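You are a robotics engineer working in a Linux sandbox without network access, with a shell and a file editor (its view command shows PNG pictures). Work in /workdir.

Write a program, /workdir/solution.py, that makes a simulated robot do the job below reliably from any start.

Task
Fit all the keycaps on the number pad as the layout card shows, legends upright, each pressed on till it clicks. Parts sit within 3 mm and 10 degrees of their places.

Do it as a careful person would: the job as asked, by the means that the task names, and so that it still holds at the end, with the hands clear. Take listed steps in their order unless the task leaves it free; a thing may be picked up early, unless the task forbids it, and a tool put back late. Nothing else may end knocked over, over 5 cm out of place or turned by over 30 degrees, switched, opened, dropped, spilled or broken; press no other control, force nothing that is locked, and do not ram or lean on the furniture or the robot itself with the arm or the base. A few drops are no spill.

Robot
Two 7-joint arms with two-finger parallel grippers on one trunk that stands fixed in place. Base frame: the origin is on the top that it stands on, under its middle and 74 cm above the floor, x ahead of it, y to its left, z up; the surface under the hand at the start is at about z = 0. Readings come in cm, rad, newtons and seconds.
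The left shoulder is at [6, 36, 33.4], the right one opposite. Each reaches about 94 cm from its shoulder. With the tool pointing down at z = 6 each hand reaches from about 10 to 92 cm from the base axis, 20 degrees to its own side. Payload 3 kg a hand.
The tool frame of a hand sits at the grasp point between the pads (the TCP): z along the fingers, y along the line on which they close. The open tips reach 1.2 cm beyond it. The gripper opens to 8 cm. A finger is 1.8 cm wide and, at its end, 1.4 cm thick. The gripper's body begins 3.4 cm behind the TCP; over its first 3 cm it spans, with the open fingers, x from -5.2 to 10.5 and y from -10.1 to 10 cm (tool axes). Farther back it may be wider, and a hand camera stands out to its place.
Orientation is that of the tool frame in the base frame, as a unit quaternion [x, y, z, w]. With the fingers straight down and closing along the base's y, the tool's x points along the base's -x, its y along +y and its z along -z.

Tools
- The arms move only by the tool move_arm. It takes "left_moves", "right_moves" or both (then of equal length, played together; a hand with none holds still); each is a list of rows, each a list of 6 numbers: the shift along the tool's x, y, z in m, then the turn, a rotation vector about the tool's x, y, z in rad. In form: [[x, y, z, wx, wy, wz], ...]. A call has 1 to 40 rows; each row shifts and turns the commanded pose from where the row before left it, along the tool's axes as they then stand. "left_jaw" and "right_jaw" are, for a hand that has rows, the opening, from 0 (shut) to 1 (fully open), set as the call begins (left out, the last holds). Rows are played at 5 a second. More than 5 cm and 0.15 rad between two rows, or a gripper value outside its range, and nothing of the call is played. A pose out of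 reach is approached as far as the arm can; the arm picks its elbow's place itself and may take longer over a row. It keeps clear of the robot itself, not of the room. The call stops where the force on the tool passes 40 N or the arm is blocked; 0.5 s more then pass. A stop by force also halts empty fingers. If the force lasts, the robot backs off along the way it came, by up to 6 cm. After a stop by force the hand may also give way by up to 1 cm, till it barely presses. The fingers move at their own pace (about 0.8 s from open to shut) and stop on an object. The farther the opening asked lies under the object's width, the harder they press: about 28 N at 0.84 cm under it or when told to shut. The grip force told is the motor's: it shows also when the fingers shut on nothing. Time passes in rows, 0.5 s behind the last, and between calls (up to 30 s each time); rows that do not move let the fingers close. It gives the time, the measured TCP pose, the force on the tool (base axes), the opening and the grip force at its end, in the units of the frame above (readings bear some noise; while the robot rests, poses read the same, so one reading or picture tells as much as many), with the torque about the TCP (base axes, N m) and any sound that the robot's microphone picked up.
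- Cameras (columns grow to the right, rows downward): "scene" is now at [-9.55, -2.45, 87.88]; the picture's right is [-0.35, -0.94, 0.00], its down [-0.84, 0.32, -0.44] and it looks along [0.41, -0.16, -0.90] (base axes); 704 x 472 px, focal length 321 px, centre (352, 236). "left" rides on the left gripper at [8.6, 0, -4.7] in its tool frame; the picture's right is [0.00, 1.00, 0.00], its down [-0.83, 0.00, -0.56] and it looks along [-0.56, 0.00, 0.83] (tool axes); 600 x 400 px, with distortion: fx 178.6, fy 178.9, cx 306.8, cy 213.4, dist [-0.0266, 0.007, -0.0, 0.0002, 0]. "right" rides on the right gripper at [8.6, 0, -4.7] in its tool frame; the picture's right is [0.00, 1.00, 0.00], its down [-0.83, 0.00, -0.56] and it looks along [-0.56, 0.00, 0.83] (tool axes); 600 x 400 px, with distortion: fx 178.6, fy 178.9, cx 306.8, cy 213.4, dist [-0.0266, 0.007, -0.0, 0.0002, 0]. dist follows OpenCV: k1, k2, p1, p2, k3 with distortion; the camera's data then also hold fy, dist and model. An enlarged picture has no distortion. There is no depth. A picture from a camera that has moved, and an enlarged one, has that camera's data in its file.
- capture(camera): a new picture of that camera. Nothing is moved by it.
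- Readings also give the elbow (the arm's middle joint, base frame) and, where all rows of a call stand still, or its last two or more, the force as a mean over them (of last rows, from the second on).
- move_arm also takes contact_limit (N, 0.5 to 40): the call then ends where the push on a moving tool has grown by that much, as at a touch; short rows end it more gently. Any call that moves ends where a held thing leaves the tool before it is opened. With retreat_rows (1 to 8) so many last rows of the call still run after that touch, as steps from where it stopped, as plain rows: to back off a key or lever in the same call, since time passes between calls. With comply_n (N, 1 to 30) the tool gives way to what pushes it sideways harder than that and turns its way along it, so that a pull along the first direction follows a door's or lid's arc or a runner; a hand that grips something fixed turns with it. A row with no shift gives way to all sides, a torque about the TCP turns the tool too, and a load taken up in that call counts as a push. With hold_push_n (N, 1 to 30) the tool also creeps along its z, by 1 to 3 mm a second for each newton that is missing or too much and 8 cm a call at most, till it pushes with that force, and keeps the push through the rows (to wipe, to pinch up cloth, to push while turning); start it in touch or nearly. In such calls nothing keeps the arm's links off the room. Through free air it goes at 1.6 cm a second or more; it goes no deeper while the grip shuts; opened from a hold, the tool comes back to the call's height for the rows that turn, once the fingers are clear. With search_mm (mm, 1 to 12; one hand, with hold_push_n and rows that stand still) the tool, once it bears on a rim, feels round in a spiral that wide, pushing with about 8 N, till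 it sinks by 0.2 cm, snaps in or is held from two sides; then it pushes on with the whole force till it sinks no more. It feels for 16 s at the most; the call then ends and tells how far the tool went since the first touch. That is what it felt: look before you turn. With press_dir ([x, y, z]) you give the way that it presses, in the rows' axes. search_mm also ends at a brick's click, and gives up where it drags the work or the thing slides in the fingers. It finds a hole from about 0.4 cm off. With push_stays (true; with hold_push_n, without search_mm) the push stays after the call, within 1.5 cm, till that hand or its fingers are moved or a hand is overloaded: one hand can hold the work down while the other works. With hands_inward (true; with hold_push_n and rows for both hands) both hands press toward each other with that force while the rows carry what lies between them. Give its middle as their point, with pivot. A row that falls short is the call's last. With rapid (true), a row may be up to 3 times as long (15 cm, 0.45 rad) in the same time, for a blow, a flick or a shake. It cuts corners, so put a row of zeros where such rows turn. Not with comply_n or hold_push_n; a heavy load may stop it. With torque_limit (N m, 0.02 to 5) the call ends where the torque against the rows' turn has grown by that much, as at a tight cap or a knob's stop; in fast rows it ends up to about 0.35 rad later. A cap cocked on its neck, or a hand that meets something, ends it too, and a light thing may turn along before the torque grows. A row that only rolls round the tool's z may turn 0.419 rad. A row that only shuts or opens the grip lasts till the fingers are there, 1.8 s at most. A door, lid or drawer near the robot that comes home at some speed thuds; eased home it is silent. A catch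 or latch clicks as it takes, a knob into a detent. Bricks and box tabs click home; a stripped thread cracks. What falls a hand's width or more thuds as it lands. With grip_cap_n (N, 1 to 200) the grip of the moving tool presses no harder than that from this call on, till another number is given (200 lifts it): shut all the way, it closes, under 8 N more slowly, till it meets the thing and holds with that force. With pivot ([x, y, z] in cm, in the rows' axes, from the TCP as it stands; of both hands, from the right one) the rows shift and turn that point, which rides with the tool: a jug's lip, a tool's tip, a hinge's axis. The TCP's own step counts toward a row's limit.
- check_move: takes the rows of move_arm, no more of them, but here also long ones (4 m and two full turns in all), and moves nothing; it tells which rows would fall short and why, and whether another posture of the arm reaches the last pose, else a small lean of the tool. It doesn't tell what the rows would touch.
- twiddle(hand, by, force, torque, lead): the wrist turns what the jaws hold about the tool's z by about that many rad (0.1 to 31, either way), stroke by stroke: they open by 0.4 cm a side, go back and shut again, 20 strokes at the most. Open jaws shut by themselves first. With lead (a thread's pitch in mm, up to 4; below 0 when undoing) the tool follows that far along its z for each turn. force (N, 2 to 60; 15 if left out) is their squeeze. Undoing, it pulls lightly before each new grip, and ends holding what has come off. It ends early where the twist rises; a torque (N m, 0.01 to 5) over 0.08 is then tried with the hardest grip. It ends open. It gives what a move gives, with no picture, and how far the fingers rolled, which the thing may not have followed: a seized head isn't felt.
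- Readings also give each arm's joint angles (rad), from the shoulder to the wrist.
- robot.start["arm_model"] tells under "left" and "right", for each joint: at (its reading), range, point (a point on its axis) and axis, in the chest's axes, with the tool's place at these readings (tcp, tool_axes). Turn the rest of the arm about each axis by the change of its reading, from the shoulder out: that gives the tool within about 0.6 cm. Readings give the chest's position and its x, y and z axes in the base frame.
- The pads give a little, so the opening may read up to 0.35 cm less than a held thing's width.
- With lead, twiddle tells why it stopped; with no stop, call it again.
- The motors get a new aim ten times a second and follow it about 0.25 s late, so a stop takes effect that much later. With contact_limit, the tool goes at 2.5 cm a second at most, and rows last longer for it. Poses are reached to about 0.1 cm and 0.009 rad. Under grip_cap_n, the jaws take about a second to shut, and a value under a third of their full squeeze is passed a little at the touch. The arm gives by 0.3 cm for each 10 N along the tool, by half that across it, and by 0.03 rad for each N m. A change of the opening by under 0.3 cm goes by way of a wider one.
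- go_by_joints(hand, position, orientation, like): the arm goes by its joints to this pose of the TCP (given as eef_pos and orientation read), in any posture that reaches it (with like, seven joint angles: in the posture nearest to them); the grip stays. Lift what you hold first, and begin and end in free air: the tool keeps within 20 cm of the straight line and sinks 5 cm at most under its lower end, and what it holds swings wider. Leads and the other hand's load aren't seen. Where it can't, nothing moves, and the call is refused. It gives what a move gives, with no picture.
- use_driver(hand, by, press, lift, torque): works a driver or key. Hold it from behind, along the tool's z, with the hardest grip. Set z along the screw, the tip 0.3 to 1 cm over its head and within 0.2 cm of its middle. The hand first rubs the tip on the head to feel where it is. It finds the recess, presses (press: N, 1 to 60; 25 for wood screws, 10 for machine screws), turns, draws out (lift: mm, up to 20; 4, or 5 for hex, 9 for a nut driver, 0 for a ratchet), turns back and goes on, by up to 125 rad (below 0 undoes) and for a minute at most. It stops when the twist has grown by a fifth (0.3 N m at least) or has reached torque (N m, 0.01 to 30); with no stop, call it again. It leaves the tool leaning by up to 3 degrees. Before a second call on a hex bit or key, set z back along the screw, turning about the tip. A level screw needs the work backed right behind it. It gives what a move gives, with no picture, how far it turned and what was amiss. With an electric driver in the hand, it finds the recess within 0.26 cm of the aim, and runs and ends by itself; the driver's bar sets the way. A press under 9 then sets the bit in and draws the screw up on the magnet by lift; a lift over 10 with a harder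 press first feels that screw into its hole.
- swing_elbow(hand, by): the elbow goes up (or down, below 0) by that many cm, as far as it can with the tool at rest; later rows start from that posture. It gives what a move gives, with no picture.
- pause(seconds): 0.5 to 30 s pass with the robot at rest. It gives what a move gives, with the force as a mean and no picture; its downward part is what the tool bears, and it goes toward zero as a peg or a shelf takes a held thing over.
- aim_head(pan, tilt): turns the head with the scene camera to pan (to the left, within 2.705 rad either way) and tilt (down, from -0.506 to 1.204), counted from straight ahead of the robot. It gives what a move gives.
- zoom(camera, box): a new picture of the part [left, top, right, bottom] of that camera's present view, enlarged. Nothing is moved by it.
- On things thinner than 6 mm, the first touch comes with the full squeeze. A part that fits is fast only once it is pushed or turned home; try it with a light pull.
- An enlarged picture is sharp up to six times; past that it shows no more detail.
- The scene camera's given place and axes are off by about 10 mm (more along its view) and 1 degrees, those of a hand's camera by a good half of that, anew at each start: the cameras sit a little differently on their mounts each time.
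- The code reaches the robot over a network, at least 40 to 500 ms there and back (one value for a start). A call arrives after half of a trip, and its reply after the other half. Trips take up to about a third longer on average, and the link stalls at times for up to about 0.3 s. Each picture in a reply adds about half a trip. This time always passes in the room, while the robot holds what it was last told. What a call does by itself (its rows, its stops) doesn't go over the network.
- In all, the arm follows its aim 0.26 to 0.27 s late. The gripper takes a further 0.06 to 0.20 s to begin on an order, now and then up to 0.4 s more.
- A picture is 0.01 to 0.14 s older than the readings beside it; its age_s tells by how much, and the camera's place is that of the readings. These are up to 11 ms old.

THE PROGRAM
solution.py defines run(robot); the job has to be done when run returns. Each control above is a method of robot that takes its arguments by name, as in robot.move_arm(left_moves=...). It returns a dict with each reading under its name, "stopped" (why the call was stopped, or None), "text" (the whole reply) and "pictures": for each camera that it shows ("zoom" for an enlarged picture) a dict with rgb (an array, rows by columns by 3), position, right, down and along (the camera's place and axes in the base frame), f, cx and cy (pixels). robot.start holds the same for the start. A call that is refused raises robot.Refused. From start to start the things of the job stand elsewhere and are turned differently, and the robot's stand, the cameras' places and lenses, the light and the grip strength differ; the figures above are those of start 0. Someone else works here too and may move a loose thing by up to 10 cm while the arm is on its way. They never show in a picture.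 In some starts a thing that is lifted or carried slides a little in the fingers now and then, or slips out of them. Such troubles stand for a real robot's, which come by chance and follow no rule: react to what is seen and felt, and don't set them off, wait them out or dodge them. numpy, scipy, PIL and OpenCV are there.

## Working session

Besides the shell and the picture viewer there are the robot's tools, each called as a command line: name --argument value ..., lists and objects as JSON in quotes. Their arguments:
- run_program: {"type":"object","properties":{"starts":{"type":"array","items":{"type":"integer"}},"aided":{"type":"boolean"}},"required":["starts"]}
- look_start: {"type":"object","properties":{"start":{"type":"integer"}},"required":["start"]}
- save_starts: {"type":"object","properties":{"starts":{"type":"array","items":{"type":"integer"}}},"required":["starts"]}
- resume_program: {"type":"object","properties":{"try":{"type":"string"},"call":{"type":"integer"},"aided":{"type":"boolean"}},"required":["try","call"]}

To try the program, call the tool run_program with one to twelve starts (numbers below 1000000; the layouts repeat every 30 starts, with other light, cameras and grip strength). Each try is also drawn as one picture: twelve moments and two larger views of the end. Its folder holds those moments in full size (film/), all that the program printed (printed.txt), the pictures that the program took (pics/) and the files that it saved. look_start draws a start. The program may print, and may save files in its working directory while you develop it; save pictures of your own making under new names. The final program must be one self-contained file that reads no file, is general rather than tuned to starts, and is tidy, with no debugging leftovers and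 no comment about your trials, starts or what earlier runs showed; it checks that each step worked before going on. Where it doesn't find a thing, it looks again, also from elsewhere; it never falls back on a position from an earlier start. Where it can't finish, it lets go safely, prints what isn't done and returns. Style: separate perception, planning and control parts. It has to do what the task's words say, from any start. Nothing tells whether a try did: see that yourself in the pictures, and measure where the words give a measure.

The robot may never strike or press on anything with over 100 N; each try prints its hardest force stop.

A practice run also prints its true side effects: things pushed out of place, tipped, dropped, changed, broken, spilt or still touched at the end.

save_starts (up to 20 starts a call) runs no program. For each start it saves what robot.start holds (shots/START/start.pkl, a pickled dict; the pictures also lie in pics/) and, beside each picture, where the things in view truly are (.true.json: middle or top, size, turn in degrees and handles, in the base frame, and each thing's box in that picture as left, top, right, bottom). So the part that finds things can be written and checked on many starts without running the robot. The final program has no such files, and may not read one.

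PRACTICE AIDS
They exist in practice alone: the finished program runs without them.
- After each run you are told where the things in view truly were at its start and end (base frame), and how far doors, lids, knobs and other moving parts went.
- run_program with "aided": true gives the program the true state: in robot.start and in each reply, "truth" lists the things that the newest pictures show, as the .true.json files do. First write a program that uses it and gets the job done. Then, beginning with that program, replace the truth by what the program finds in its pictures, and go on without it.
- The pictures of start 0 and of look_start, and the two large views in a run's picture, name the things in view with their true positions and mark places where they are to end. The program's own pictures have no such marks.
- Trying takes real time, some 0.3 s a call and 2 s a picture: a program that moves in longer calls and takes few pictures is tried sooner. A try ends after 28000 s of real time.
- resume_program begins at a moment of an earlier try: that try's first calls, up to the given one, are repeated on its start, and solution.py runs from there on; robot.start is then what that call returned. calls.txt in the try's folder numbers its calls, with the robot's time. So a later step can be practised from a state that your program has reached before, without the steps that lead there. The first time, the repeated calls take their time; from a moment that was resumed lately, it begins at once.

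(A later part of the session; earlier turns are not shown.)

```bash
cd /workdir; f(){ grep -v "lower\|track\|shows\|still missing" runs/043_start$1/log.txt | grep -B$3 -A$4 "$2" | cut -c1-190; }; echo 3017; f 3017 "low swing\|fell short" 7 6; echo 3085; f 3085 "fell short" 5 5; echo 3014; f 3014 "finger met" 4 6; echo 3024; grep "fetch\|!!\|release.*tilt [1-9][0-9]\|stray" runs/043_start3024/log.txt | cut -c1-170
```

```text
3017
[669 p92 1200s]   sight [17.78, 35.83, 0.0] 34.3 ('err', [-0.02, 0.03, -0.03], 0.3, 'tilt', 0)
[674 p92 1214s]   enter left
[676 p92 1219s] inspect [18.6, 36.8, 0.4] ['num lock']
[679 p93 1223s]   enter right
[687 p93 1251s] fetch right num lock [19.3, 37.3, 0.6] 43 tilt 0 (285, 32, 2.15, -0.2, [-0.9, -2.48], 0.7, 'push')
[690 p94 1259s]   sight [19.28, 37.25, 0.0] 42.8 ('err', [-0.02, -0.05, -0.03], -0.2, 'tilt', 0)
[696 p94 1275s]   enter right
[701 p94 1282s] !! low swing [21.32, 38.64, 17.28]
[701 p94 1282s] !! REFUSED go_by_joints it found no way there; nothing moved
[704 p94 1286s] !! setback: the right arm fell short
[704 p94 1286s]   enter right
[706 p94 1292s] inspect [19.9, 38.3, 0.4] ['num lock']
[709 p95 1296s] fetch right num lock [20.6, 38.6, 0.6] 42 tilt 0 (150, -14, 2.38, -0.1, [0.71, 0.0], 0, '')
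[713 p96 1313s]   sight [20.69, 38.71, 0.0] 42.5 ('err', [0.09, 0.01, -0.03], 0.5, 'tilt', 0)
[718 p96 1324s]   held [0.81, -0.0, 1.67] opening 1.57
[723 p96 1335s]   release [15.86, 0.96, 0.05] tilt 0 off [-15.3, -5.38, -2.19] opening 1.57
3085
[361 p60 564s]   sight [25.4, -14.68, 0.4] -90.4 None
[366 p60 574s]   held [-1.27, -0.0, 1.77] opening 3.35
[372 p61 583s]   release [11.32, 0.01, 2.49] tilt 0 off [0.02, 0.0, 0.25] opening 3.35
[382 p62 601s] inspect [12.7, -15.3, 0.8] ['five']
[385 p63 604s] seat left five [12.7, -15.3, 0.6] 98 tilt 0 (90, 28, 1.4, 0.12, [-0.81, 0.0], 0, '')
[389 p63 614s] !! setback: the left arm fell short
[390 p63 615s]   enter left
[392 p63 620s] fetch left five [12.7, -15.3, 0.6] 98 tilt 0 (90, -14, 1.8, -0.1, [0.71, 0.0], 0, '')
[395 p64 626s]   sight [12.8, -15.3, 0.0] 97.6 ('err', [0.1, 0.0, -0.03], -0.4, 'tilt', 0)
[400 p64 636s]   held [0.76, -0.0, 1.68] opening 1.5
[404 p64 645s]   release [28.11, 0.0, -0.02] tilt 0 off [13.0, 0.95, -2.26] opening 1.5
3014
[738 p113 1358s]   enter left
[740 p113 1363s] inspect [18.2, 34.7, 0.4] ['slash']
[743 p114 1368s] fetch left slash [18.1, 35.4, 0.6] -20 tilt 0 (330, 51, 2.38, -0.2, [-0.65, -2.36], 1.5, 'push')
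[746 p115 1375s]   sight [18.06, 35.41, 0.0] -20.2 ('err', [-0.04, 0.01, -0.03], -0.2, 'tilt', 0)
[750 p115 1383s] !! setback: a finger met something
[751 p115 1386s]   enter left
[753 p115 1391s] inspect [19.0, 36.2, 0.4] ['slash']
[756 p116 1395s] fetch left slash [18.1, 35.4, 0.6] -20 tilt 0 (330, 47, 2.38, -0.2, [-0.63, -2.36], 1.5, 'push')
[759 p117 1402s]   sight [18.07, 35.43, 0.0] -20.2 ('err', [-0.03, 0.03, -0.03], -0.2, 'tilt', 0)
[764 p117 1417s]   enter left
[766 p117 1422s] inspect [19.0, 36.2, 0.4] ['slash']
3024
[139 p36 187s] !! setback: the cap is not where it was seen
[270 p51 381s] !! STOP stopped in row 22 (right hand): the held thing left the tool; the commanded pose is now th
[270 p51 381s] !! setback: the right arm was stopped in row 22 (right hand): the held thing left the tool; the commanded pose i
[289 p56 401s]   stray three 5 1536 inf None
[307 p62 415s]   stray three 5 20248 0.438 ([27.33, 3.74, 2.67], 'tilt', 70, ('err', [0.03, 0.14, -0.13], -89.8, 'tilt', 61))
[307 p62 415s] fetch right three [27.3, 3.7, 2.7] -91 tilt 70 (195, -28, 2.09, 0.01, [0.72, 0.0], 0, '')
[317 p62 443s]   release [16.35, 7.0, 0.56] tilt 14 off [-9.13, 4.47, -1.68] opening 1.74
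[428 p76 633s] fetch left eight [42.7, 2.1, 0.6] -15 tilt 0 (15, -14, 2.15, -0.1, [0.71, 0.0], 0, '')
[473 p82 706s] fetch left five [13.5, -3.1, 0.6] 90 tilt 0 (90, -14, 1.8, -0.1, [0.71, 0.0], 0, '')
[493 p84 741s] fetch left five [15.0, -4.3, 0.6] 91 tilt 0 (90, -14, 1.8, -0.1, [0.71, 0.0], 0, '')
[512 p86 777s] fetch left five [15.0, -4.0, 0.6] 91 tilt 0 (180, 28, 1.8, -0.1, [-0.72, 0.0], 0, '')
[562 p92 858s] fetch left slash [41.5, 16.7, 0.6] 92 tilt 0 (270, -14, 1.8, -0.1, [0.71, 0.0], 0, '')
[611 p98 938s] fetch left six [39.1, 22.2, 0.6] 166 tilt 0 (195, -14, 2.15, -0.1, [0.71, 0.0], 0, '')
[614 p99 944s] !! setback: the cap has been moved
[617 p99 954s] fetch left six [39.2, 22.2, 0.6] 155 tilt 0 (195, 15, 2.15, 0.25, [-0.71, 0.0], 0, '')
[620 p100 958s] !! setback: the cap has been moved
[623 p100 963s] fetch left six [39.1, 22.2, 0.6] 166 tilt 0 (15, 15, 2.15, -0.1, [-0.71, 0.0], 0, '')
[721 p110 1132s] fetch left enter [9.1, 25.1, 0.6] 88 tilt 0 (240, 55, 3.33, -0.15, [-0.67, 1.88], 1.5, 'push')
[738 p112 1161s] fetch left enter [8.5, 24.1, 0.6] 77 tilt 0 (240, 53, 3.33, -0.2, [-0.9, 1.88], 1.5, 'push')
[752 p114 1187s] fetch left enter [7.7, 23.3, 0.6] 62 tilt 0 (255, 55, 2.64, -0.15, [-0.9, 2.23], 0.7, 'push')
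[764 p116 1212s] fetch left enter [6.7, 22.0, 0.6] 55 tilt 0 (270, 45, 1.8, -0.2, [-0.9, 0.0], 0.7, '')
[789 p118 1252s] fetch left enter [15.2, -4.0, 0.6] 60 tilt 0 (90, -14, 1.8, -0.1, [0.71, 0.0], 0, '')
[809 p120 1289s] fetch left enter [14.9, -4.1, 0.6] 91 tilt 0 (90, -14, 1.8, -0.1, [0.71, 0.0], 0, '')
[832 p122 1326s] fetch left enter [14.9, -3.8, 0.6] 90 tilt 0 (270, 40, 1.8, -0.1, [-0.75, 0.0], 0, '')
[876 p128 1399s] fetch left dot [13.3, 1.5, 0.6] 160 tilt 0 (180, 45, 1.8, -0.2, [-0.9, 0.0], 0, '')
```

```bash
cd /workdir; ls; wc -l src/*; cat build.sh
```

```text
__pycache__
an1.py
an2.py
build.sh
cal.pkl
dat.py
dev.py
geo1.py
geo2.py
guardD.npy
hl.sh
lay.py
lib0.py
lib1.py
mont.py
ob.pkl
old
pics
pl.py
plot.py
pv.py
rf.py
rp.py
runs
sh.sh
shots
sight.pkl
sm.py
solution.py
src
start0
v1.py
v10.py
v11.py
v12.py
v13.py
v14.py
v15.py
v16.py
v17.py
v18.py
v19.py
v2.py
v20.py
v21.py
v22.py
v23.py
v24.py
v25.py
v26.py
v27.py
v28.py
v29.py
v3.py
v30.py
v31.py
v32.py
v33.py
v34.py
v35.py
v36.py
v37.py
v38.py
v39.py
v4.py
v40.py
v41.py
v42.py
v43.py
v44.py
v45.py
v5.py
v6.py
v7.py
v8.py
v9.py
x1.npy
    80 src/devtail.py
    36 src/p0.py
   343 src/p1.py
   195 src/p1b.py
   121 src/p1c.py
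   494 src/p2.py
   746 src/p3.py
    34 src/x1.py
    20 src/x2.py
    29 src/x3.py
    56 src/x4.py
    10 src/x5.py
    23 src/x6.py
    22 src/x7.py
    21 src/x8.py
  2230 total
cd /workdir; cat src/p0.py src/p1.py src/p1b.py src/p1c.py src/p2.py src/p3.py > solution.py
[ "$1" = dev ] && cat src/devtail.py >> solution.py
python3 -m py_compile solution.py && wc -l solution.py
```

```bash
cd /workdir; cat src/p0.py src/p1.py
```

```text
"""Fit the keycaps on the number pad as the layout card shows.

Lengths are in cm and angles in degrees, in the robot's base frame, unless a name says otherwise.
"""
import re
from contextlib import suppress
from dataclasses import dataclass, replace
from itertools import product

import cv2
import numpy as np
from scipy.optimize import least_squares, linear_sum_assignment
from scipy.spatial.transform import Rotation

# ======================================================================================
# The parts
# ======================================================================================

KEY_PITCH = 1.905
# Each key's first column and row, width and height on the pad's grid of 4 by 5.
GRID = ([(c, r, 1, 1) for r in range(4) for c in range(3)]
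        + [(3, 0, 1, 1), (3, 1, 1, 2), (3, 3, 1, 2), (0, 4, 2, 1), (2, 4, 1, 1)])
# Each key's middle in the pad's frame: x to the right, y toward the name.
KEY_XY = KEY_PITCH * np.array([(c + w / 2 - 2, 2.5 - r - h / 2) for c, r, w, h in GRID])
KEYS = range(len(GRID))
CAP_BASE, CAP_TOP, CAP_HEIGHT = 1.8, 1.33, 1.14
TRAY_SIDE, TRAY_FLOOR = 18.0, 0.4


def spin(yaw):
    return Rotation.from_euler('z', yaw, degrees=True)


def wrap(angle, period=360):
    return (angle + period / 2) % period - period / 2


# ======================================================================================
# Perception
# ======================================================================================

class View:
    """A picture with its pinhole camera; `error` corrects the camera's stated mounting."""

    def __init__(self, picture, error=None):
        self.picture = picture
        self.rgb = np.asarray(picture['rgb'])[..., :3]
        self.centre = np.array([picture['cx'], picture['cy']], float)
        self.correct(np.zeros(7) if error is None else error)
        self.grey = cv2.GaussianBlur(self.rgb.mean(2).astype(np.float32), (0, 0), 0.7)
        self._tints = None

    def correct(self, error):
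        """error: shift and turn (rad) in the camera's axes, then the focal length's share."""
        axes = np.array([self.picture[k] for k in ('right', 'down', 'along')], float).T
        self.position = np.array(self.picture['position']) + axes @ error[:3]
        self.axes = axes @ Rotation.from_rotvec(error[3:6]).as_matrix()
        self.f = self.picture['f'] * (1 + error[6])
        return self

    def project(self, points):
        local = (np.asarray(points) - self.position) @ self.axes
        return local[..., :2] / np.maximum(local[..., 2:], 0.1) * self.f + self.centre

    def locate(self, pixels, z):
        """Where the pixels' rays meet the level z."""
        flat = (np.asarray(pixels, float) - self.centre) / self.f
        rays = np.concatenate([flat, np.ones_like(flat[..., :1])], -1) @ self.axes.T
        return self.position + rays * (z - self.position[2]) / np.minimum(rays[..., 2:], -0.02)

    def scale(self, point):
        """Pixels to the cm at a point."""
        return self.f / np.linalg.norm(point - self.position)

    def shows(self, points, border=2):
        pixels = self.project(points)
        return np.all((pixels > border) & (pixels < np.array(self.rgb.shape[1::-1]) - border), -1)

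    def sample(self, image, points):
        pixels = self.project(points).astype(np.float32)
        return cv2.remap(image, pixels[..., 0], pixels[..., 1], cv2.INTER_LINEAR)

    @property
    def tints(self):
        """Redness, blueness and brightness as logarithms, against the work top's grey."""
        if self._tints is None:
            log = np.log(cv2.GaussianBlur(self.rgb.astype(np.float32), (0, 0), 1.0) + 5)
            tints = np.dstack([log[..., 0] - log[..., 1], log[..., 2] - log[..., 1], log.mean(2)])
            rows, columns = np.mgrid[:tints.shape[0]:6, :tints.shape[1]:6]
            ground = self.locate(np.dstack([columns, rows]), 0)
            on_top = (abs(ground[..., 0] - 25) < 21) & (abs(ground[..., 1]) < 42)
            grey = tints[::6, ::6][on_top] if on_top.sum() > 200 else tints.reshape(-1, 3)
            self._tints = tints - np.median(grey, 0).astype(np.float32)
        return self._tints

    def colours(self):
        """Masks of the three colours that the caps come in."""
        red, blue = self.tints[..., 0], self.tints[..., 1]
        return {'teal': red < -0.25,
                'orange': (red > 0.35) & (blue < -0.15),
                'cream': (red - blue > 0.11) & (red < 0.25) & (red > -0.05) & (blue > -0.5)}


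def blobs(mask, least=8):
    """The outlines of a mask's patches."""
    outlines = cv2.findContours(mask.astype(np.uint8), cv2.RETR_CCOMP, cv2.CHAIN_APPROX_NONE)
    if not outlines[0]:
        return []
    return [o[:, 0] for o, link in zip(outlines[0], outlines[1][0])
            if link[3] < 0 and cv2.contourArea(o) >= least]


def middle(outline):
    moments = cv2.moments(cv2.convexHull(outline.astype(np.float32)))
    return np.array([moments['m10'], moments['m01']]) / max(moments['m00'], 1e-9)


def area(view, outline, z):
    """An outline's area in square cm, if it lies at the level z."""
    return cv2.contourArea(view.locate(cv2.convexHull(outline)[:, 0], z)[:, :2].astype(np.float32))


def opened(mask, size):
    return cv2.morphologyEx(mask.astype(np.uint8), cv2.MORPH_OPEN, np.ones((size, size), np.uint8))


def closed(mask, size):
    return cv2.morphologyEx(mask.astype(np.uint8), cv2.MORPH_CLOSE, np.ones((size, size), np.uint8))


# ---- the layout card -----------------------------------------------------------------

TILE_SCALE = 1.24  # a cm of a cap's top, measured on the card's tiles at the pad's own size
FACE_CELL, FACE_CELLS = 0.03, np.arange(-19, 20)
SHADING = np.linalg.qr(np.transpose([np.outer(FACE_CELLS ** i, FACE_CELLS ** j).ravel()
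                                     for i in range(4) for j in range(4 - i)]))[0].astype(np.float32)
LEGIBLE = 0.72


@dataclass
class Legend:
    colour: str
    pattern: np.ndarray


def patterns(picture):
    """Each piece of a picture that is as large as a cap's face, rid of shading, as a unit vector."""
    soft = cv2.GaussianBlur(picture - picture.mean(), (0, 0), 1.0)
    pieces = np.lib.stride_tricks.sliding_window_view(soft, [len(FACE_CELLS)] * 2).reshape(-1, len(SHADING))
    pieces = pieces - pieces @ SHADING @ SHADING.T
    return pieces / (np.linalg.norm(pieces, axis=1, keepdims=True) + 1)


def face_grid(key, margin):
    """Points on the printed part of a cap's top (a long cap's first square), as a picture."""
    reach = np.arange(FACE_CELLS[0] - margin, FACE_CELLS[-1] + margin + 1) * FACE_CELL
    x, y = np.meshgrid(reach, -reach)
    extra = cap_size(key)
    return np.dstack([x - extra[0] / 2, y + extra[1] / 2, np.full_like(x, CAP_HEIGHT)])


def find_chart(view):
    """The picture box round the card's chart of keys: the largest teal patch with orange."""
    colours = view.colours()
    best = None
    for outline in blobs(closed(colours['teal'] | colours['orange'], 5), 150):
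        x, y, w, h = cv2.boundingRect(outline)
        teal, orange = (colours[c][y:y + h, x:x + w].sum() for c in ('teal', 'orange'))
        if 0.15 * teal < orange < 0.5 * teal and 0.8 < h / w < 1.7 and (best is None or teal > best[0]):
            best = teal, (x - 0.1 * w, y - 0.1 * h, x + 1.1 * w, y + 1.1 * h)


def match_grid(seen):
    """The warp from the pad's frame to the tiles' middles, each key's tile, and the worst gap in pixels."""
    fits = []
    for roll in range(-36, 37, 12):
        guess = spin(roll).apply(np.insert(KEY_XY * [1, -1], 2, 0, 1))[:, :2]
        guess = (guess - guess.mean(0)) / guess.std(0) * seen.std(0) + seen.mean(0)
        for _ in range(4):
            order = linear_sum_assignment(np.linalg.norm(guess[:, None] - seen, axis=2) ** 2)[1]
            warp = cv2.findHomography(KEY_XY, seen[order])[0]
            guess = cv2.perspectiveTransform(KEY_XY[None], warp)[0]
        fits.append((warp, order, np.abs(guess - seen[order]).max()))
    return min(fits, key=lambda fit: fit[2])


def read_chart(view):
    """The look of every key, from a view that the chart fills; None if it can't be read."""
    box = find_chart(view)
    if box is None:
        return None
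    light, colours = view.tints[..., 2], view.colours()
    dyed = colours['teal'] | colours['orange']
    colours['cream'] = (light > np.median(light[colours['teal']]) + 0.5) & ~dyed
    inside = light > cv2.medianBlur(light, 5) - 0.04
    tiles = [(cv2.contourArea(cv2.convexHull(o)), middle(o), colour)
             for colour, mask in colours.items() for o in blobs(opened(mask & inside, 3), 300)]
    size = (box[2] - box[0]) * (box[3] - box[1]) / 36
    tiles = [t for t in tiles if 0.3 * size < t[0] < 2.8 * size
             and box[0] < t[1][0] < box[2] and box[1] < t[1][1] < box[3]]
    if len(tiles) < len(GRID):
        return None
    warp, order, gap = match_grid(np.array([t[1] for t in tiles]))
    if gap > 0.08 * np.sqrt(size):
        return None
    legends = []
    for key in KEYS:
        face = face_grid(key, 0)[..., :2]
        corner = cap_size(key) / 2 * [-1, 1]
        pixels = cv2.perspectiveTransform(KEY_XY[key] + corner + TILE_SCALE * (face - corner), warp)
        tile = cv2.remap(view.grey, pixels.astype(np.float32), None, cv2.INTER_LINEAR)
        legends.append(Legend(tiles[order[key]][2], patterns(tile)[0]))
    return legends


# ---- keycaps -------------------------------------------------------------------------

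def cap_size(key):
    """A cap's extra length along its x and y, over that of a square one."""
    return KEY_PITCH * (np.array(GRID[key][2:]) - 1.0)


def rounded_square(side, extra, radius, z):
    angles = np.radians([q + a for q in (0, 90, 180, 270) for a in (1, 30, 60, 89)])
    arc = np.c_[np.cos(angles), np.sin(angles)]
    return np.c_[np.sign(arc) * ((side + extra) / 2 - radius) + radius * arc, np.full(len(arc), z)]


def cap_shape(extra):
    """Points whose hull is a cap, about the middle of its base."""
    return np.vstack([rounded_square(CAP_BASE, extra, 0.11, 0), rounded_square(CAP_TOP, extra, 0.2, CAP_HEIGHT)])


def outside(pixels, corners):
    """How far the pixels lie outside the corners' hull."""
    hull = corners[cv2.convexHull(corners.astype(np.float32), returnPoints=False)[:, 0]]
    edges = np.roll(hull, -1, 0) - hull
    normals = np.c_[edges[:, 1], -edges[:, 0]] / (np.linalg.norm(edges, axis=1)[:, None] + 1e-9)
    return (pixels @ normals.T - (hull * normals).sum(1)).max(1)


def trace(view, outline):
    """A patch's outline anew, halfway between its own colour and that round it."""
    x, y, w, h = cv2.boundingRect(outline)
    pad = max(6, min(w, h) // 4)
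    x0, y0 = max(x - pad, 0), max(y - pad, 0)
    tints = view.tints[y0:y + h + pad, x0:x + w + pad]
    patch = cv2.fillConvexPoly(np.zeros(tints.shape[:2], np.uint8), cv2.convexHull(outline - [x0, y0]), 1)
    near = cv2.dilate(patch, np.ones((pad, pad), np.uint8))
    if near.all():
        return outline
    own, ground = np.median(tints[patch > 0], 0), np.median(tints[near == 0], 0)
    way = (own - ground)[:2]
    share = (tints[..., :2] - ground[:2]) @ way / (way @ way + 1e-6)
    core = cv2.erode(patch, np.ones((pad, pad), np.uint8))
    found = blobs(opened(((share > 0.5) & (near > 0) & (tints[..., 2] > own[2] - 0.9)) | (core > 0), 3))
    return max(found, key=cv2.contourArea) + [x0, y0] if found else outline


@dataclass
class Cap:
    """A cap's pose (the middle of its base, and its turn); if it stands upright, also its outline in a view."""
    key: int
    position: np.ndarray
    turn: Rotation
    sighting: tuple = None

    @property
    def yaw(self):
        """Taken from the more level one of its x and y."""
        x, y = self.turn.apply([[1, 0, 0], [0, 1, 0]])
        return np.degrees(np.arctan2(x[1], x[0]) if abs(x[2]) <= abs(y[2]) else np.arctan2(-y[0], y[1]))

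    @property
    def middle(self):
        return self.place([0, 0, CAP_HEIGHT / 2])

    @property
    def points(self):
        return self.place(cap_shape(cap_size(self.key)))

    def place(self, points):
        points = np.asarray(points, float)
        return self.turn.apply(points.reshape(-1, 3)).reshape(points.shape) + self.position


def read_legend(view, cap, legend, margin=4):
    """How well the cap's top bears the legend (up to 1), and where that puts the cap."""
    scores = patterns(view.sample(view.grey, cap.place(face_grid(cap.key, margin)))) @ legend.pattern
    row, column = divmod(scores.argmax(), 2 * margin + 1)
    return scores.max(), cap.place(np.array([column - margin, margin - row, 0]) * FACE_CELL)


def shows_cap(view, cap, legends):
    """Whether the view shows that very cap, just where it is thought to be."""
    score, position = read_legend(view, cap, legends[cap.key], margin=12)
    rival = max(read_legend(view, replace(cap, position=position), legend)[0] for legend in legends)
    return score > max(LEGIBLE, rival - 0.03) and np.linalg.norm(position - cap.position) < 0.17


def cap_outlines(view, colour):
    """Outlines of the patches of that colour that are as large as a cap."""
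    scale = view.scale(view.locate(np.array(view.rgb.shape[1::-1]) / 2, 0.6))
    coloured = view.colours()[colour]
    mask = closed(opened(coloured, 2), max(3, int(0.3 * scale)))
    for patch in blobs(mask):
        if cv2.contourArea(patch) < 14 * scale ** 2:
            cv2.fillPoly(mask, [patch], 1)
    outlines = []
    for patch in blobs(opened(mask, max(3, int(0.3 * scale))), 0.4 * scale ** 2):
        if 1.2 < area(view, patch, 0.6) < 14 and view.shows(view.locate(patch, 0.6), 3).all():
            if coloured[cv2.fillPoly(np.zeros_like(mask), [patch], 1) > 0].mean() > 0.6:
                outlines.append(trace(view, patch))
    return outlines


def fit_cap(cap):
    """The cap, shifted and turned on its level till it fills its outline; and the misfit in cm."""
    view, outline = cap.sighting
    outline, scale = outline[::max(1, len(outline) // 80)].astype(float), view.scale(cap.middle)
    shape = cap_shape(cap_size(cap.key))

    def moved(change):
        return replace(cap, position=cap.position + np.r_[change[:2], 0], turn=spin(change[2]) * cap.turn)

    def misfit(change):
        bleed = change[3]
        return np.r_[outside(outline, view.project(moved(change).place(shape))) / scale - bleed, 2 * bleed]

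    fit = least_squares(misfit, np.zeros(4), loss='cauchy', f_scale=0.04, x_scale='jac', max_nfev=30, ftol=1e-4)
    return moved(fit.x), np.percentile(np.abs(fit.fun), 70)


def fit_upright(view, outline, key):
    """An upright cap of that key's size in an outline; which way its legend faces is left open."""
    level = TRAY_FLOOR / 2
    centre, sides, angle = cv2.minAreaRect(view.locate(outline, level + 0.45)[:, :2].astype(np.float32))
    extra = cap_size(key)
    if (sides[0] > sides[1]) != (extra[0] > extra[1]):
        angle += 90
    return min((fit_cap(Cap(key, np.r_[centre, level], spin(angle + off), (view, outline)))
                for off in ((0,) if extra.any() else (0, 45))), key=lambda fit: fit[1])


def best_reading(view, cap, key, legends):
    """A fitted cap taken for that key: its score, and its pose with the legend's way up."""
    same = np.array_equal(cap_size(key), cap_size(cap.key))
    quarters = range(4) if not cap_size(key).any() else (0, 2) if same else (1, 3)
    trials = [replace(cap, key=key, turn=spin(cap.yaw + 90 * q)) for q in quarters]
    return max(((read_legend(view, trial, legends[key])[0], trial) for trial in trials), key=lambda r: r[0])


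def read_outline(view, outline, colour, legends):
    """For an outline that an upright cap fills, a square one if possible: its readings as each such key."""
    for long in (False, True):
        alike = [key for key in KEYS if legends[key].colour == colour and cap_size(key).any() == long]
        cap, misfit = fit_upright(view, outline, alike[0]) if alike else (None, np.inf)
        if misfit < 0.12:
            return {key: best_reading(view, cap, key, legends) for key in alike}
    return {}


def find_caps(views, legends, keys):
    """The upright caps of those keys that the views show, by key."""
    spots = []
    for view, colour in product(views, {legends[key].colour for key in keys}):
        for outline in cap_outlines(view, colour):
            readings = read_outline(view, outline, colour, legends)
            if readings:
                score, cap = max(readings.values(), key=lambda reading: reading[0])
                spots.append((score, cap.position, readings))
    distinct = []
    for spot in sorted(spots, key=lambda spot: -spot[0]):
        if spot[0] > LEGIBLE and all(np.linalg.norm(spot[1] - other[1]) > 1.2 for other in distinct):
            distinct.append(spot)
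    scores = np.array([[spot[2].get(k, [0])[0] for k in KEYS] for spot in distinct]).reshape(-1, len(KEYS))
    return {key: distinct[i][2][key][1] for i, key in zip(*linear_sum_assignment(-scores))
            if key in keys and scores[i, key] > max(LEGIBLE, distinct[i][0] - 0.04)}
```

```bash
cd /workdir; cat src/p1b.py src/p1c.py
```

```text
# ---- the number pad ------------------------------------------------------------------

STEM_LEVEL = 2.3
SEATED_LEVEL, RESTING_LEVEL = 2.24, 2.4  # a cap's base: clicked home, and loose on its stem
SEATED_TOP = SEATED_LEVEL + CAP_HEIGHT
PRESSED_TOP = SEATED_TOP - 0.35  # at the end of the key's travel


@dataclass
class Frame:
    """The place and turn of something that lies flat."""
    x: float
    y: float
    yaw: float

    def place(self, local, z):
        local = np.asarray(local, float)
        return spin(self.yaw).apply(np.insert(local, 2, z, -1)) + [self.x, self.y, 0]


class Pad(Frame):
    def cap(self, key, level=SEATED_LEVEL):
        return Cap(key, self.place(KEY_XY[key], level), spin(self.yaw))

    @property
    def points(self):
        """The corners of the room that it takes up with its caps."""
        return np.vstack([self.place([[x, y] for x in (-4.5, 4.5) for y in (-5.4, 6.3)], z) for z in (0, SEATED_TOP)])


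def stem_mask(view):
    return (view.tints[..., 0] > 0.4) & (view.tints[..., 1] > -0.22)


def find_pad(views, covers, region):
    """The pad's rough pose in an area (x0, x1, y0, y1); covers: the colours of the caps on it."""
    cell = 0.2
    xs, ys = np.arange(region[0] - 6, region[1] + 6, cell), np.arange(region[2] - 6, region[3] + 6, cell)
    ground = np.dstack([*np.meshgrid(xs, ys, indexing='ij'), np.zeros((len(xs), len(ys)))])
    maps = {}
    for view in views:
        for colour, mask in dict(view.colours(), stem=stem_mask(view)).items():
            level = STEM_LEVEL if colour == 'stem' else SEATED_TOP
            seen = view.sample(mask.astype(np.float32), ground + [0, 0, level])
            maps[colour] = np.maximum(maps.get(colour, 0), seen)
    for colour in maps:
        maps[colour] = cv2.GaussianBlur(maps[colour], (0, 0), 1.2 if colour == 'stem' else 2.5)
    maps['stem'] = np.minimum(2.2 * maps['stem'], 1.2)
    edge = int(6 / cell)
    best = 0, None
    for yaw in range(-180, 180, 3):
        shifts = np.round(Pad(0, 0, yaw).place(KEY_XY, 0)[:, :2] / cell).astype(int) + edge
        score = sum(maps[covers.get(key, 'stem')][i:len(xs) - 2 * edge + i, j:len(ys) - 2 * edge + j]
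                    for key, (i, j) in enumerate(shifts))
        i, j = np.unravel_index(score.argmax(), score.shape)
        if score[i, j] > best[0]:
            best = score[i, j], Pad(xs[i + edge], ys[j + edge], yaw)
    return best[1] if best[0] > 8 else None


def see_stems(view, pad, keys, reach=0.7):
    """The pixels of those keys' bare stems that lie near where the pad would have them."""
    scale = view.scale(pad.place([0, 0], STEM_LEVEL))
    found = [o for o in blobs(closed(stem_mask(view), max(1, int(0.12 * scale))))
             if 0.1 < area(view, o, STEM_LEVEL) < 0.8]
    if not found:
        return {}
    pixels = np.array([middle(o) for o in found])
    places = view.locate(pixels, STEM_LEVEL)
    seen = {}
    for key in keys:
        gaps = np.linalg.norm(places - pad.place(KEY_XY[key], STEM_LEVEL), axis=1)
        if gaps.min() < reach:
            seen[key] = pixels[gaps.argmin()]
    return seen


def track_pad(view, pad, seated, legends, in_the_way):
    """The pad's exact pose from its stems and seated caps, with the keys seen; None if it has gone.

    in_the_way: points whose hull hides a part of the picture.
    """
    screen = view.project(in_the_way)

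    def visible(key):
        point = pad.place(KEY_XY[key], SEATED_TOP if key in seated else STEM_LEVEL)
        ray, scale = view.position - point, view.scale(point)
        return (view.shows(point, 0.8 * scale) and outside(view.project(point[None]), screen)[0] > 0.4 * scale
                and np.hypot(*ray[:2]) < 0.9 * ray[2])

    expected = [key for key in KEYS if visible(key)]
    stems = see_stems(view, pad, [key for key in expected if key not in seated])
    marks = {key: (view.locate(pixel, STEM_LEVEL), 1.0) for key, pixel in stems.items()}
    for key in set(expected) & set(seated):
        score, position = read_legend(view, pad.cap(key), legends[key], margin=16)
        if score > LEGIBLE:
            marks[key] = position, 0.3
    if not marks or len(marks) < 0.65 * len(expected):
        return None, []

    def misfit(change):
        trial = Pad(*(change + [pad.x, pad.y, pad.yaw]))
        gaps = [weight * (place - trial.place(KEY_XY[key], 0))[:2] for key, (place, weight) in marks.items()]
        return np.r_[np.ravel(gaps), 0.02 * change]

    change = least_squares(misfit, np.zeros(3), loss='soft_l1', f_scale=0.03).x
    return Pad(*(change + [pad.x, pad.y, pad.yaw])), list(marks)


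def calibrate(sightings, pad):
    """A hand camera's mounting error and the pad's pose, from stems seen from several sides."""
    spread = np.array([1.0] * 3 + [0.02] * 3 + [0.0002])

    def misfit(numbers):
        trial = Pad(*(numbers[7:10] + [pad.x, pad.y, pad.yaw]))
        gaps = [view.correct(numbers[:7]).locate(list(stems.values()), STEM_LEVEL)
                - trial.place(KEY_XY[list(stems)], STEM_LEVEL) for view, stems in sightings]
        return np.r_[np.vstack(gaps)[:, :2].ravel(), 0.02 * numbers[:7] / spread]

    fit = least_squares(misfit, np.zeros(10), loss='soft_l1', f_scale=0.03, x_scale='jac')
    return fit.x[:7], Pad(*(fit.x[7:] + [pad.x, pad.y, pad.yaw])), np.median(np.abs(misfit(fit.x)))


# ---- the rest of the work top --------------------------------------------------------

def rectangles(view, masks):
    """The pose and the sides of each large, oblong patch that one of the masks covers on the work top."""
    cell = 0.25
    xs, ys = np.arange(4, 58, cell), np.arange(-66, 66, cell)
    ground = np.dstack([*np.meshgrid(xs, ys), np.full((len(ys), len(xs)), 0.6)])
    for mask in masks:
        patches = opened(closed(view.sample(mask.astype(np.float32), ground) > 0.5, 3), 3)
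        for outline in blobs(opened(cv2.fillPoly(patches, blobs(patches), 1), 13), 50 / cell ** 2):
            (x, y), sides, angle = cv2.minAreaRect((outline * cell + [xs[0], ys[0]]).astype(np.float32))
            if cv2.contourArea(outline) * cell ** 2 > 0.75 * np.prod(sides):
                yield Frame(x, y, angle), np.array(sides)


def find_flat_things(view, pad):
    """The dark square trays; and the boards with another job's parts on them, each with its sides."""
    red, blue, light = np.moveaxis(view.tints, 2, 0)
    dark = [opened(light < -darkness, 3) for darkness in (0.45, 0.35, 0.6, 0.8, 0.25)]
    pale = [(red - blue > warmth) & (light > 0) | (abs(red - blue) > 0.2) for warmth in (0.035, 0.06)]
    found = [(abs(sides - TRAY_SIDE).max() <= 1.3, frame, sides) for frame, sides in rectangles(view, dark + pale)]
    trays, boards = [], []
    for is_tray, frame, sides in sorted(found, key=lambda patch: -np.inf if patch[0] else -patch[2].prod()):
        if all(np.hypot(frame.x - other.x, frame.y - other.y) > 8 for other in trays + [pad] + [b for b, _ in boards]):
            if is_tray:
                trays.append(frame)
            elif 20 < frame.x < 48 and sides.min() < TRAY_SIDE - 2 and sides.max() < 25:
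                boards.append((frame, sides))
    return trays, boards


def find_tents(view):
    """The ends of the front foot of every folded card that stands behind the work."""
    tints = view.tints
    warmth = tints[..., 0] - tints[..., 1]
    paper = (warmth + 0.35 * tints[..., 2] > 0.11) | (abs(warmth) > 0.08)
    rows, columns = np.mgrid[:paper.shape[0], :paper.shape[1]]
    ground = view.locate(np.dstack([columns, rows]), 0)
    behind = (abs(ground[..., 0] - 55) < 13) & (ground[..., 1] > -42) & (ground[..., 1] < 75)
    feet = []
    for outline in blobs(opened(closed(paper & behind, 4), 4), 500):
        hull = cv2.convexHull(view.locate(outline, 0)[:, :2].astype(np.float32))
        corners = cv2.approxPolyDP(hull, 1.0, True)[:, 0]
        edges = [(a, b) for a, b in zip(corners, np.roll(corners, -1, 0))
                 if abs(a[1] - b[1]) > max(10, 1.5 * abs(a[0] - b[0]))]
        if edges:
            foot = min(edges, key=lambda edge: edge[0][0] + edge[1][0])
            feet.append(np.array(sorted(foot, key=lambda end: end[1]), float))
    return feet


class SceneMap:
    """Turns places that the scene camera gives into true ones, learnt from the hands' cameras."""

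    def __init__(self):
        self.seen, self.true = [], []
        self.terms = np.zeros((3, 2))

    @staticmethod
    def basis(points):
        return np.insert((np.asarray(points)[..., :2] - [28, 0]) / 100, 2, 1, -1)

    def __call__(self, points):
        return np.asarray(points)[..., :2] + self.basis(points) @ self.terms

    def learn(self, seen, true):
        self.seen.append(seen[:2])
        self.true.append(true[:2])
        basis = self.basis(self.seen)
        self.terms = np.linalg.solve(basis.T @ basis + 0.006 * np.eye(3),
                                     basis.T @ (np.array(self.true) - self.seen))

# ---- caps that have tumbled ----------------------------------------------------------

# A cap's edges by their corners (four of the base, four of the top) and the faces that meet there.
EDGES = np.array([edge for i, j in ((0, 1), (1, 2), (2, 3), (3, 0))
                  for edge in ((i, j, i, 4), (i + 4, j + 4, i, 5), (j, j + 4, i, j))])
FACE_NORMALS = np.array([[0, -1, 0.2], [1, 0, 0.2], [0, 1, 0.2], [-1, 0, 0.2], [0, 0, -1], [0, 0, 1]], np.float32)
BEARINGS = 12
STRAY_MISFIT = 0.58


def cap_corners(key):
    """A cap's corners, about its middle."""
    signs = np.array([[-1, -1], [1, -1], [1, 1], [-1, 1]])
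    return np.vstack([np.c_[signs * (side + cap_size(key)) / 2, np.full(4, z * CAP_HEIGHT)]
                      for side, z in ((CAP_BASE - 0.04, -0.5), (CAP_TOP, 0.5))]).astype(np.float32)


class Clues:
    """For every pixel of a view, how far (in cm) it is to a colour and to an edge of each bearing."""

    def __init__(self, view, colour, point):
        self.view, scale = view, view.scale(point)
        mask = closed(opened(view.colours()[colour], 3), int(0.3 * scale))
        self.to_colour = cv2.distanceTransform(1 - mask, cv2.DIST_L2, 3) / scale
        tints = cv2.GaussianBlur(view.tints * np.float32([1, 1, 2]), (0, 0), 0.025 * scale)
        dx, dy = (cv2.Sobel(tints, cv2.CV_32F, *order) for order in ((1, 0), (0, 1)))
        strongest = (dx ** 2 + dy ** 2).argmax(2)[..., None]
        dx, dy = (np.take_along_axis(d, strongest, 2)[..., 0] for d in (dx, dy))
        grain = np.median(np.hypot(dx, dy))
        edges = cv2.Canny(*(np.int16(np.clip(100 * d / grain, -2e4, 2e4)) for d in (dx, dy)), 200, 350, L2gradient=True)
        bearing = np.degrees(np.arctan2(dy, dx)) + 90
        self.to_edge = np.array([cv2.distanceTransform(
            np.uint8((edges == 0) | (abs(wrap(bearing - 180 * b / BEARINGS, 180)) > 17)), cv2.DIST_L2, 3)
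            for b in range(BEARINGS)]) / np.float32(scale)

    def index(self, pixels):
        pixels = np.clip(pixels + 0.5, 0, np.array(self.to_colour.shape[::-1]) - 1).astype(int)
        return pixels[..., 1], pixels[..., 0]

    def misfit(self, corners, middles, turns, slack):
        """For many poses of a cap at once: from 0, where its edges and colour are all there, up to 2."""
        pixels = self.view.project(middles[:, None] + corners @ turns.transpose(0, 2, 1)).astype(np.float32)
        facing = ((self.view.position - middles)[:, None] @ turns)[:, 0] @ FACE_NORMALS.T > 0.8
        starts, spans = pixels[:, EDGES[:, 0]], pixels[:, EDGES[:, 1]] - pixels[:, EDGES[:, 0]]
        weights = (facing[:, EDGES[:, 2]] | facing[:, EDGES[:, 3]]) * np.hypot(spans[..., 0], spans[..., 1])
        bearings = np.round(np.arctan2(spans[..., 1], spans[..., 0]) * BEARINGS / np.pi).astype(int) % BEARINGS
        gaps = sum(np.minimum(self.to_edge[(bearings, *self.index(starts + share * spans))], slack)
                   for share in (0.2, 0.5, 0.8)) / 3
        inner = 0.85 * pixels + 0.15 * pixels.mean(1, keepdims=True)
        off_colour = np.minimum(self.to_colour[self.index(inner)], slack).mean(1)
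        return ((gaps * weights).sum(1) / weights.sum(1) + off_colour) / slack


def odd_spots(view, colours, known):
    """Where the view shows one of the colours on something that is not known (as a set of points)."""
    masks = view.colours()
    mask = opened(np.any([masks[colour] for colour in colours], 0), 2)
    for points in known:
        hull = cv2.convexHull(view.project(points).astype(np.int32))
        cv2.fillConvexPoly(mask, hull, 0)
        cv2.polylines(mask, [hull], True, 0, 1 + int(0.8 * view.scale(points.mean(0))))
    return [view.locate(middle(outline), 0.7) for outline in blobs(opened(closed(mask, 3), 3))
            if 0.7 < area(view, outline, 0.7) < 14]


def uncovered(view, pad, seated, legends):
    """The legends and bare stems that a view shows on the pad, each with the room round it that must be empty."""
    marks = [(view.locate(pixel, STEM_LEVEL), 0.5) for pixel in see_stems(view, pad, set(KEYS) - seated).values()]
    for key in seated:
        cap = pad.cap(key)
        score, position = read_legend(view, cap, legends[key], margin=10)
        if score > 0.82:
            marks.append((replace(cap, position=position).place(face_grid(key, 0).mean((0, 1))), 0.9))
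    return marks


def hides(view, marks, points):
    """For each point, whether a cap there would hide one of the marks from the view."""
    hidden, pixels = np.zeros(len(points), bool), view.project(points)
    for mark, room in marks:
        near = np.linalg.norm(pixels - view.project(mark), axis=1) < room * view.scale(mark)
        hidden |= near & (points[:, 2] > mark[2])
    return hidden


def find_stray(views, key, colour, places, free):
    """A cap of that key's size and colour, lying in any way with its middle near one of the places.

    Gives the cap and its misfit; the search narrows a crowd of random poses down to the best one.
    free: tells for points whether a cap's middle could be there.
    """
    clues, corners = [Clues(view, colour, places.mean(0)) for view in views], cap_corners(key)
    rim = 0.35 * np.vstack([np.eye(3), -np.eye(3)])
    coloured = sum(clue.to_colour[clue.index(clue.view.project(places[:, None] + rim))].max(1) < 0.1 for clue in clues)
    places = places[(coloured >= len(clues) - 1) & free(places + [0, 0, 0.1])]
    if not len(places):
        return None, np.inf

    def misfits(middles, turns, slack):
        parts = [slice(first, first + 5000) for first in range(0, len(middles), 5000)]
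        return np.concatenate([np.mean([clue.misfit(corners, middles[part], turns[part], slack) for clue in clues], 0)
                               + ~free(middles[part]) for part in parts])

    random = np.random.default_rng(0)
    count = int(np.clip(60 * len(places), 30000, 250000))
    middles = places[random.integers(len(places), size=count)] + random.uniform(-0.1, 0.1, (count, 3))
    turns = Rotation.from_quat(random.normal(size=(count, 4))).as_matrix()
    for crowd, slack, rounds in ((4000, 0.35, 12), (1000, 0.22, 25), (200, 0.14, 40), (40, 0.1, 80)):
        scores = misfits(middles, turns, slack)
        best = np.argsort(scores)[:crowd]
        middles, turns, scores = middles[best], turns[best], scores[best]
        for _ in range(rounds):
            stride = slack * random.uniform(0.05, 0.6, (len(best), 1))
            shifted = middles + stride * random.normal(size=middles.shape)
            turned = Rotation.from_rotvec(1.3 * stride * random.normal(size=middles.shape)).as_matrix() @ turns
            trial = misfits(shifted, turned, slack)
            better = trial < scores
            middles[better], turns[better], scores[better] = shifted[better], turned[better], trial[better]
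    turn = Rotation.from_matrix(turns[scores.argmin()])
    return Cap(key, middles[scores.argmin()] - turn.apply([0, 0, CAP_HEIGHT / 2]), turn), scores.min()
```

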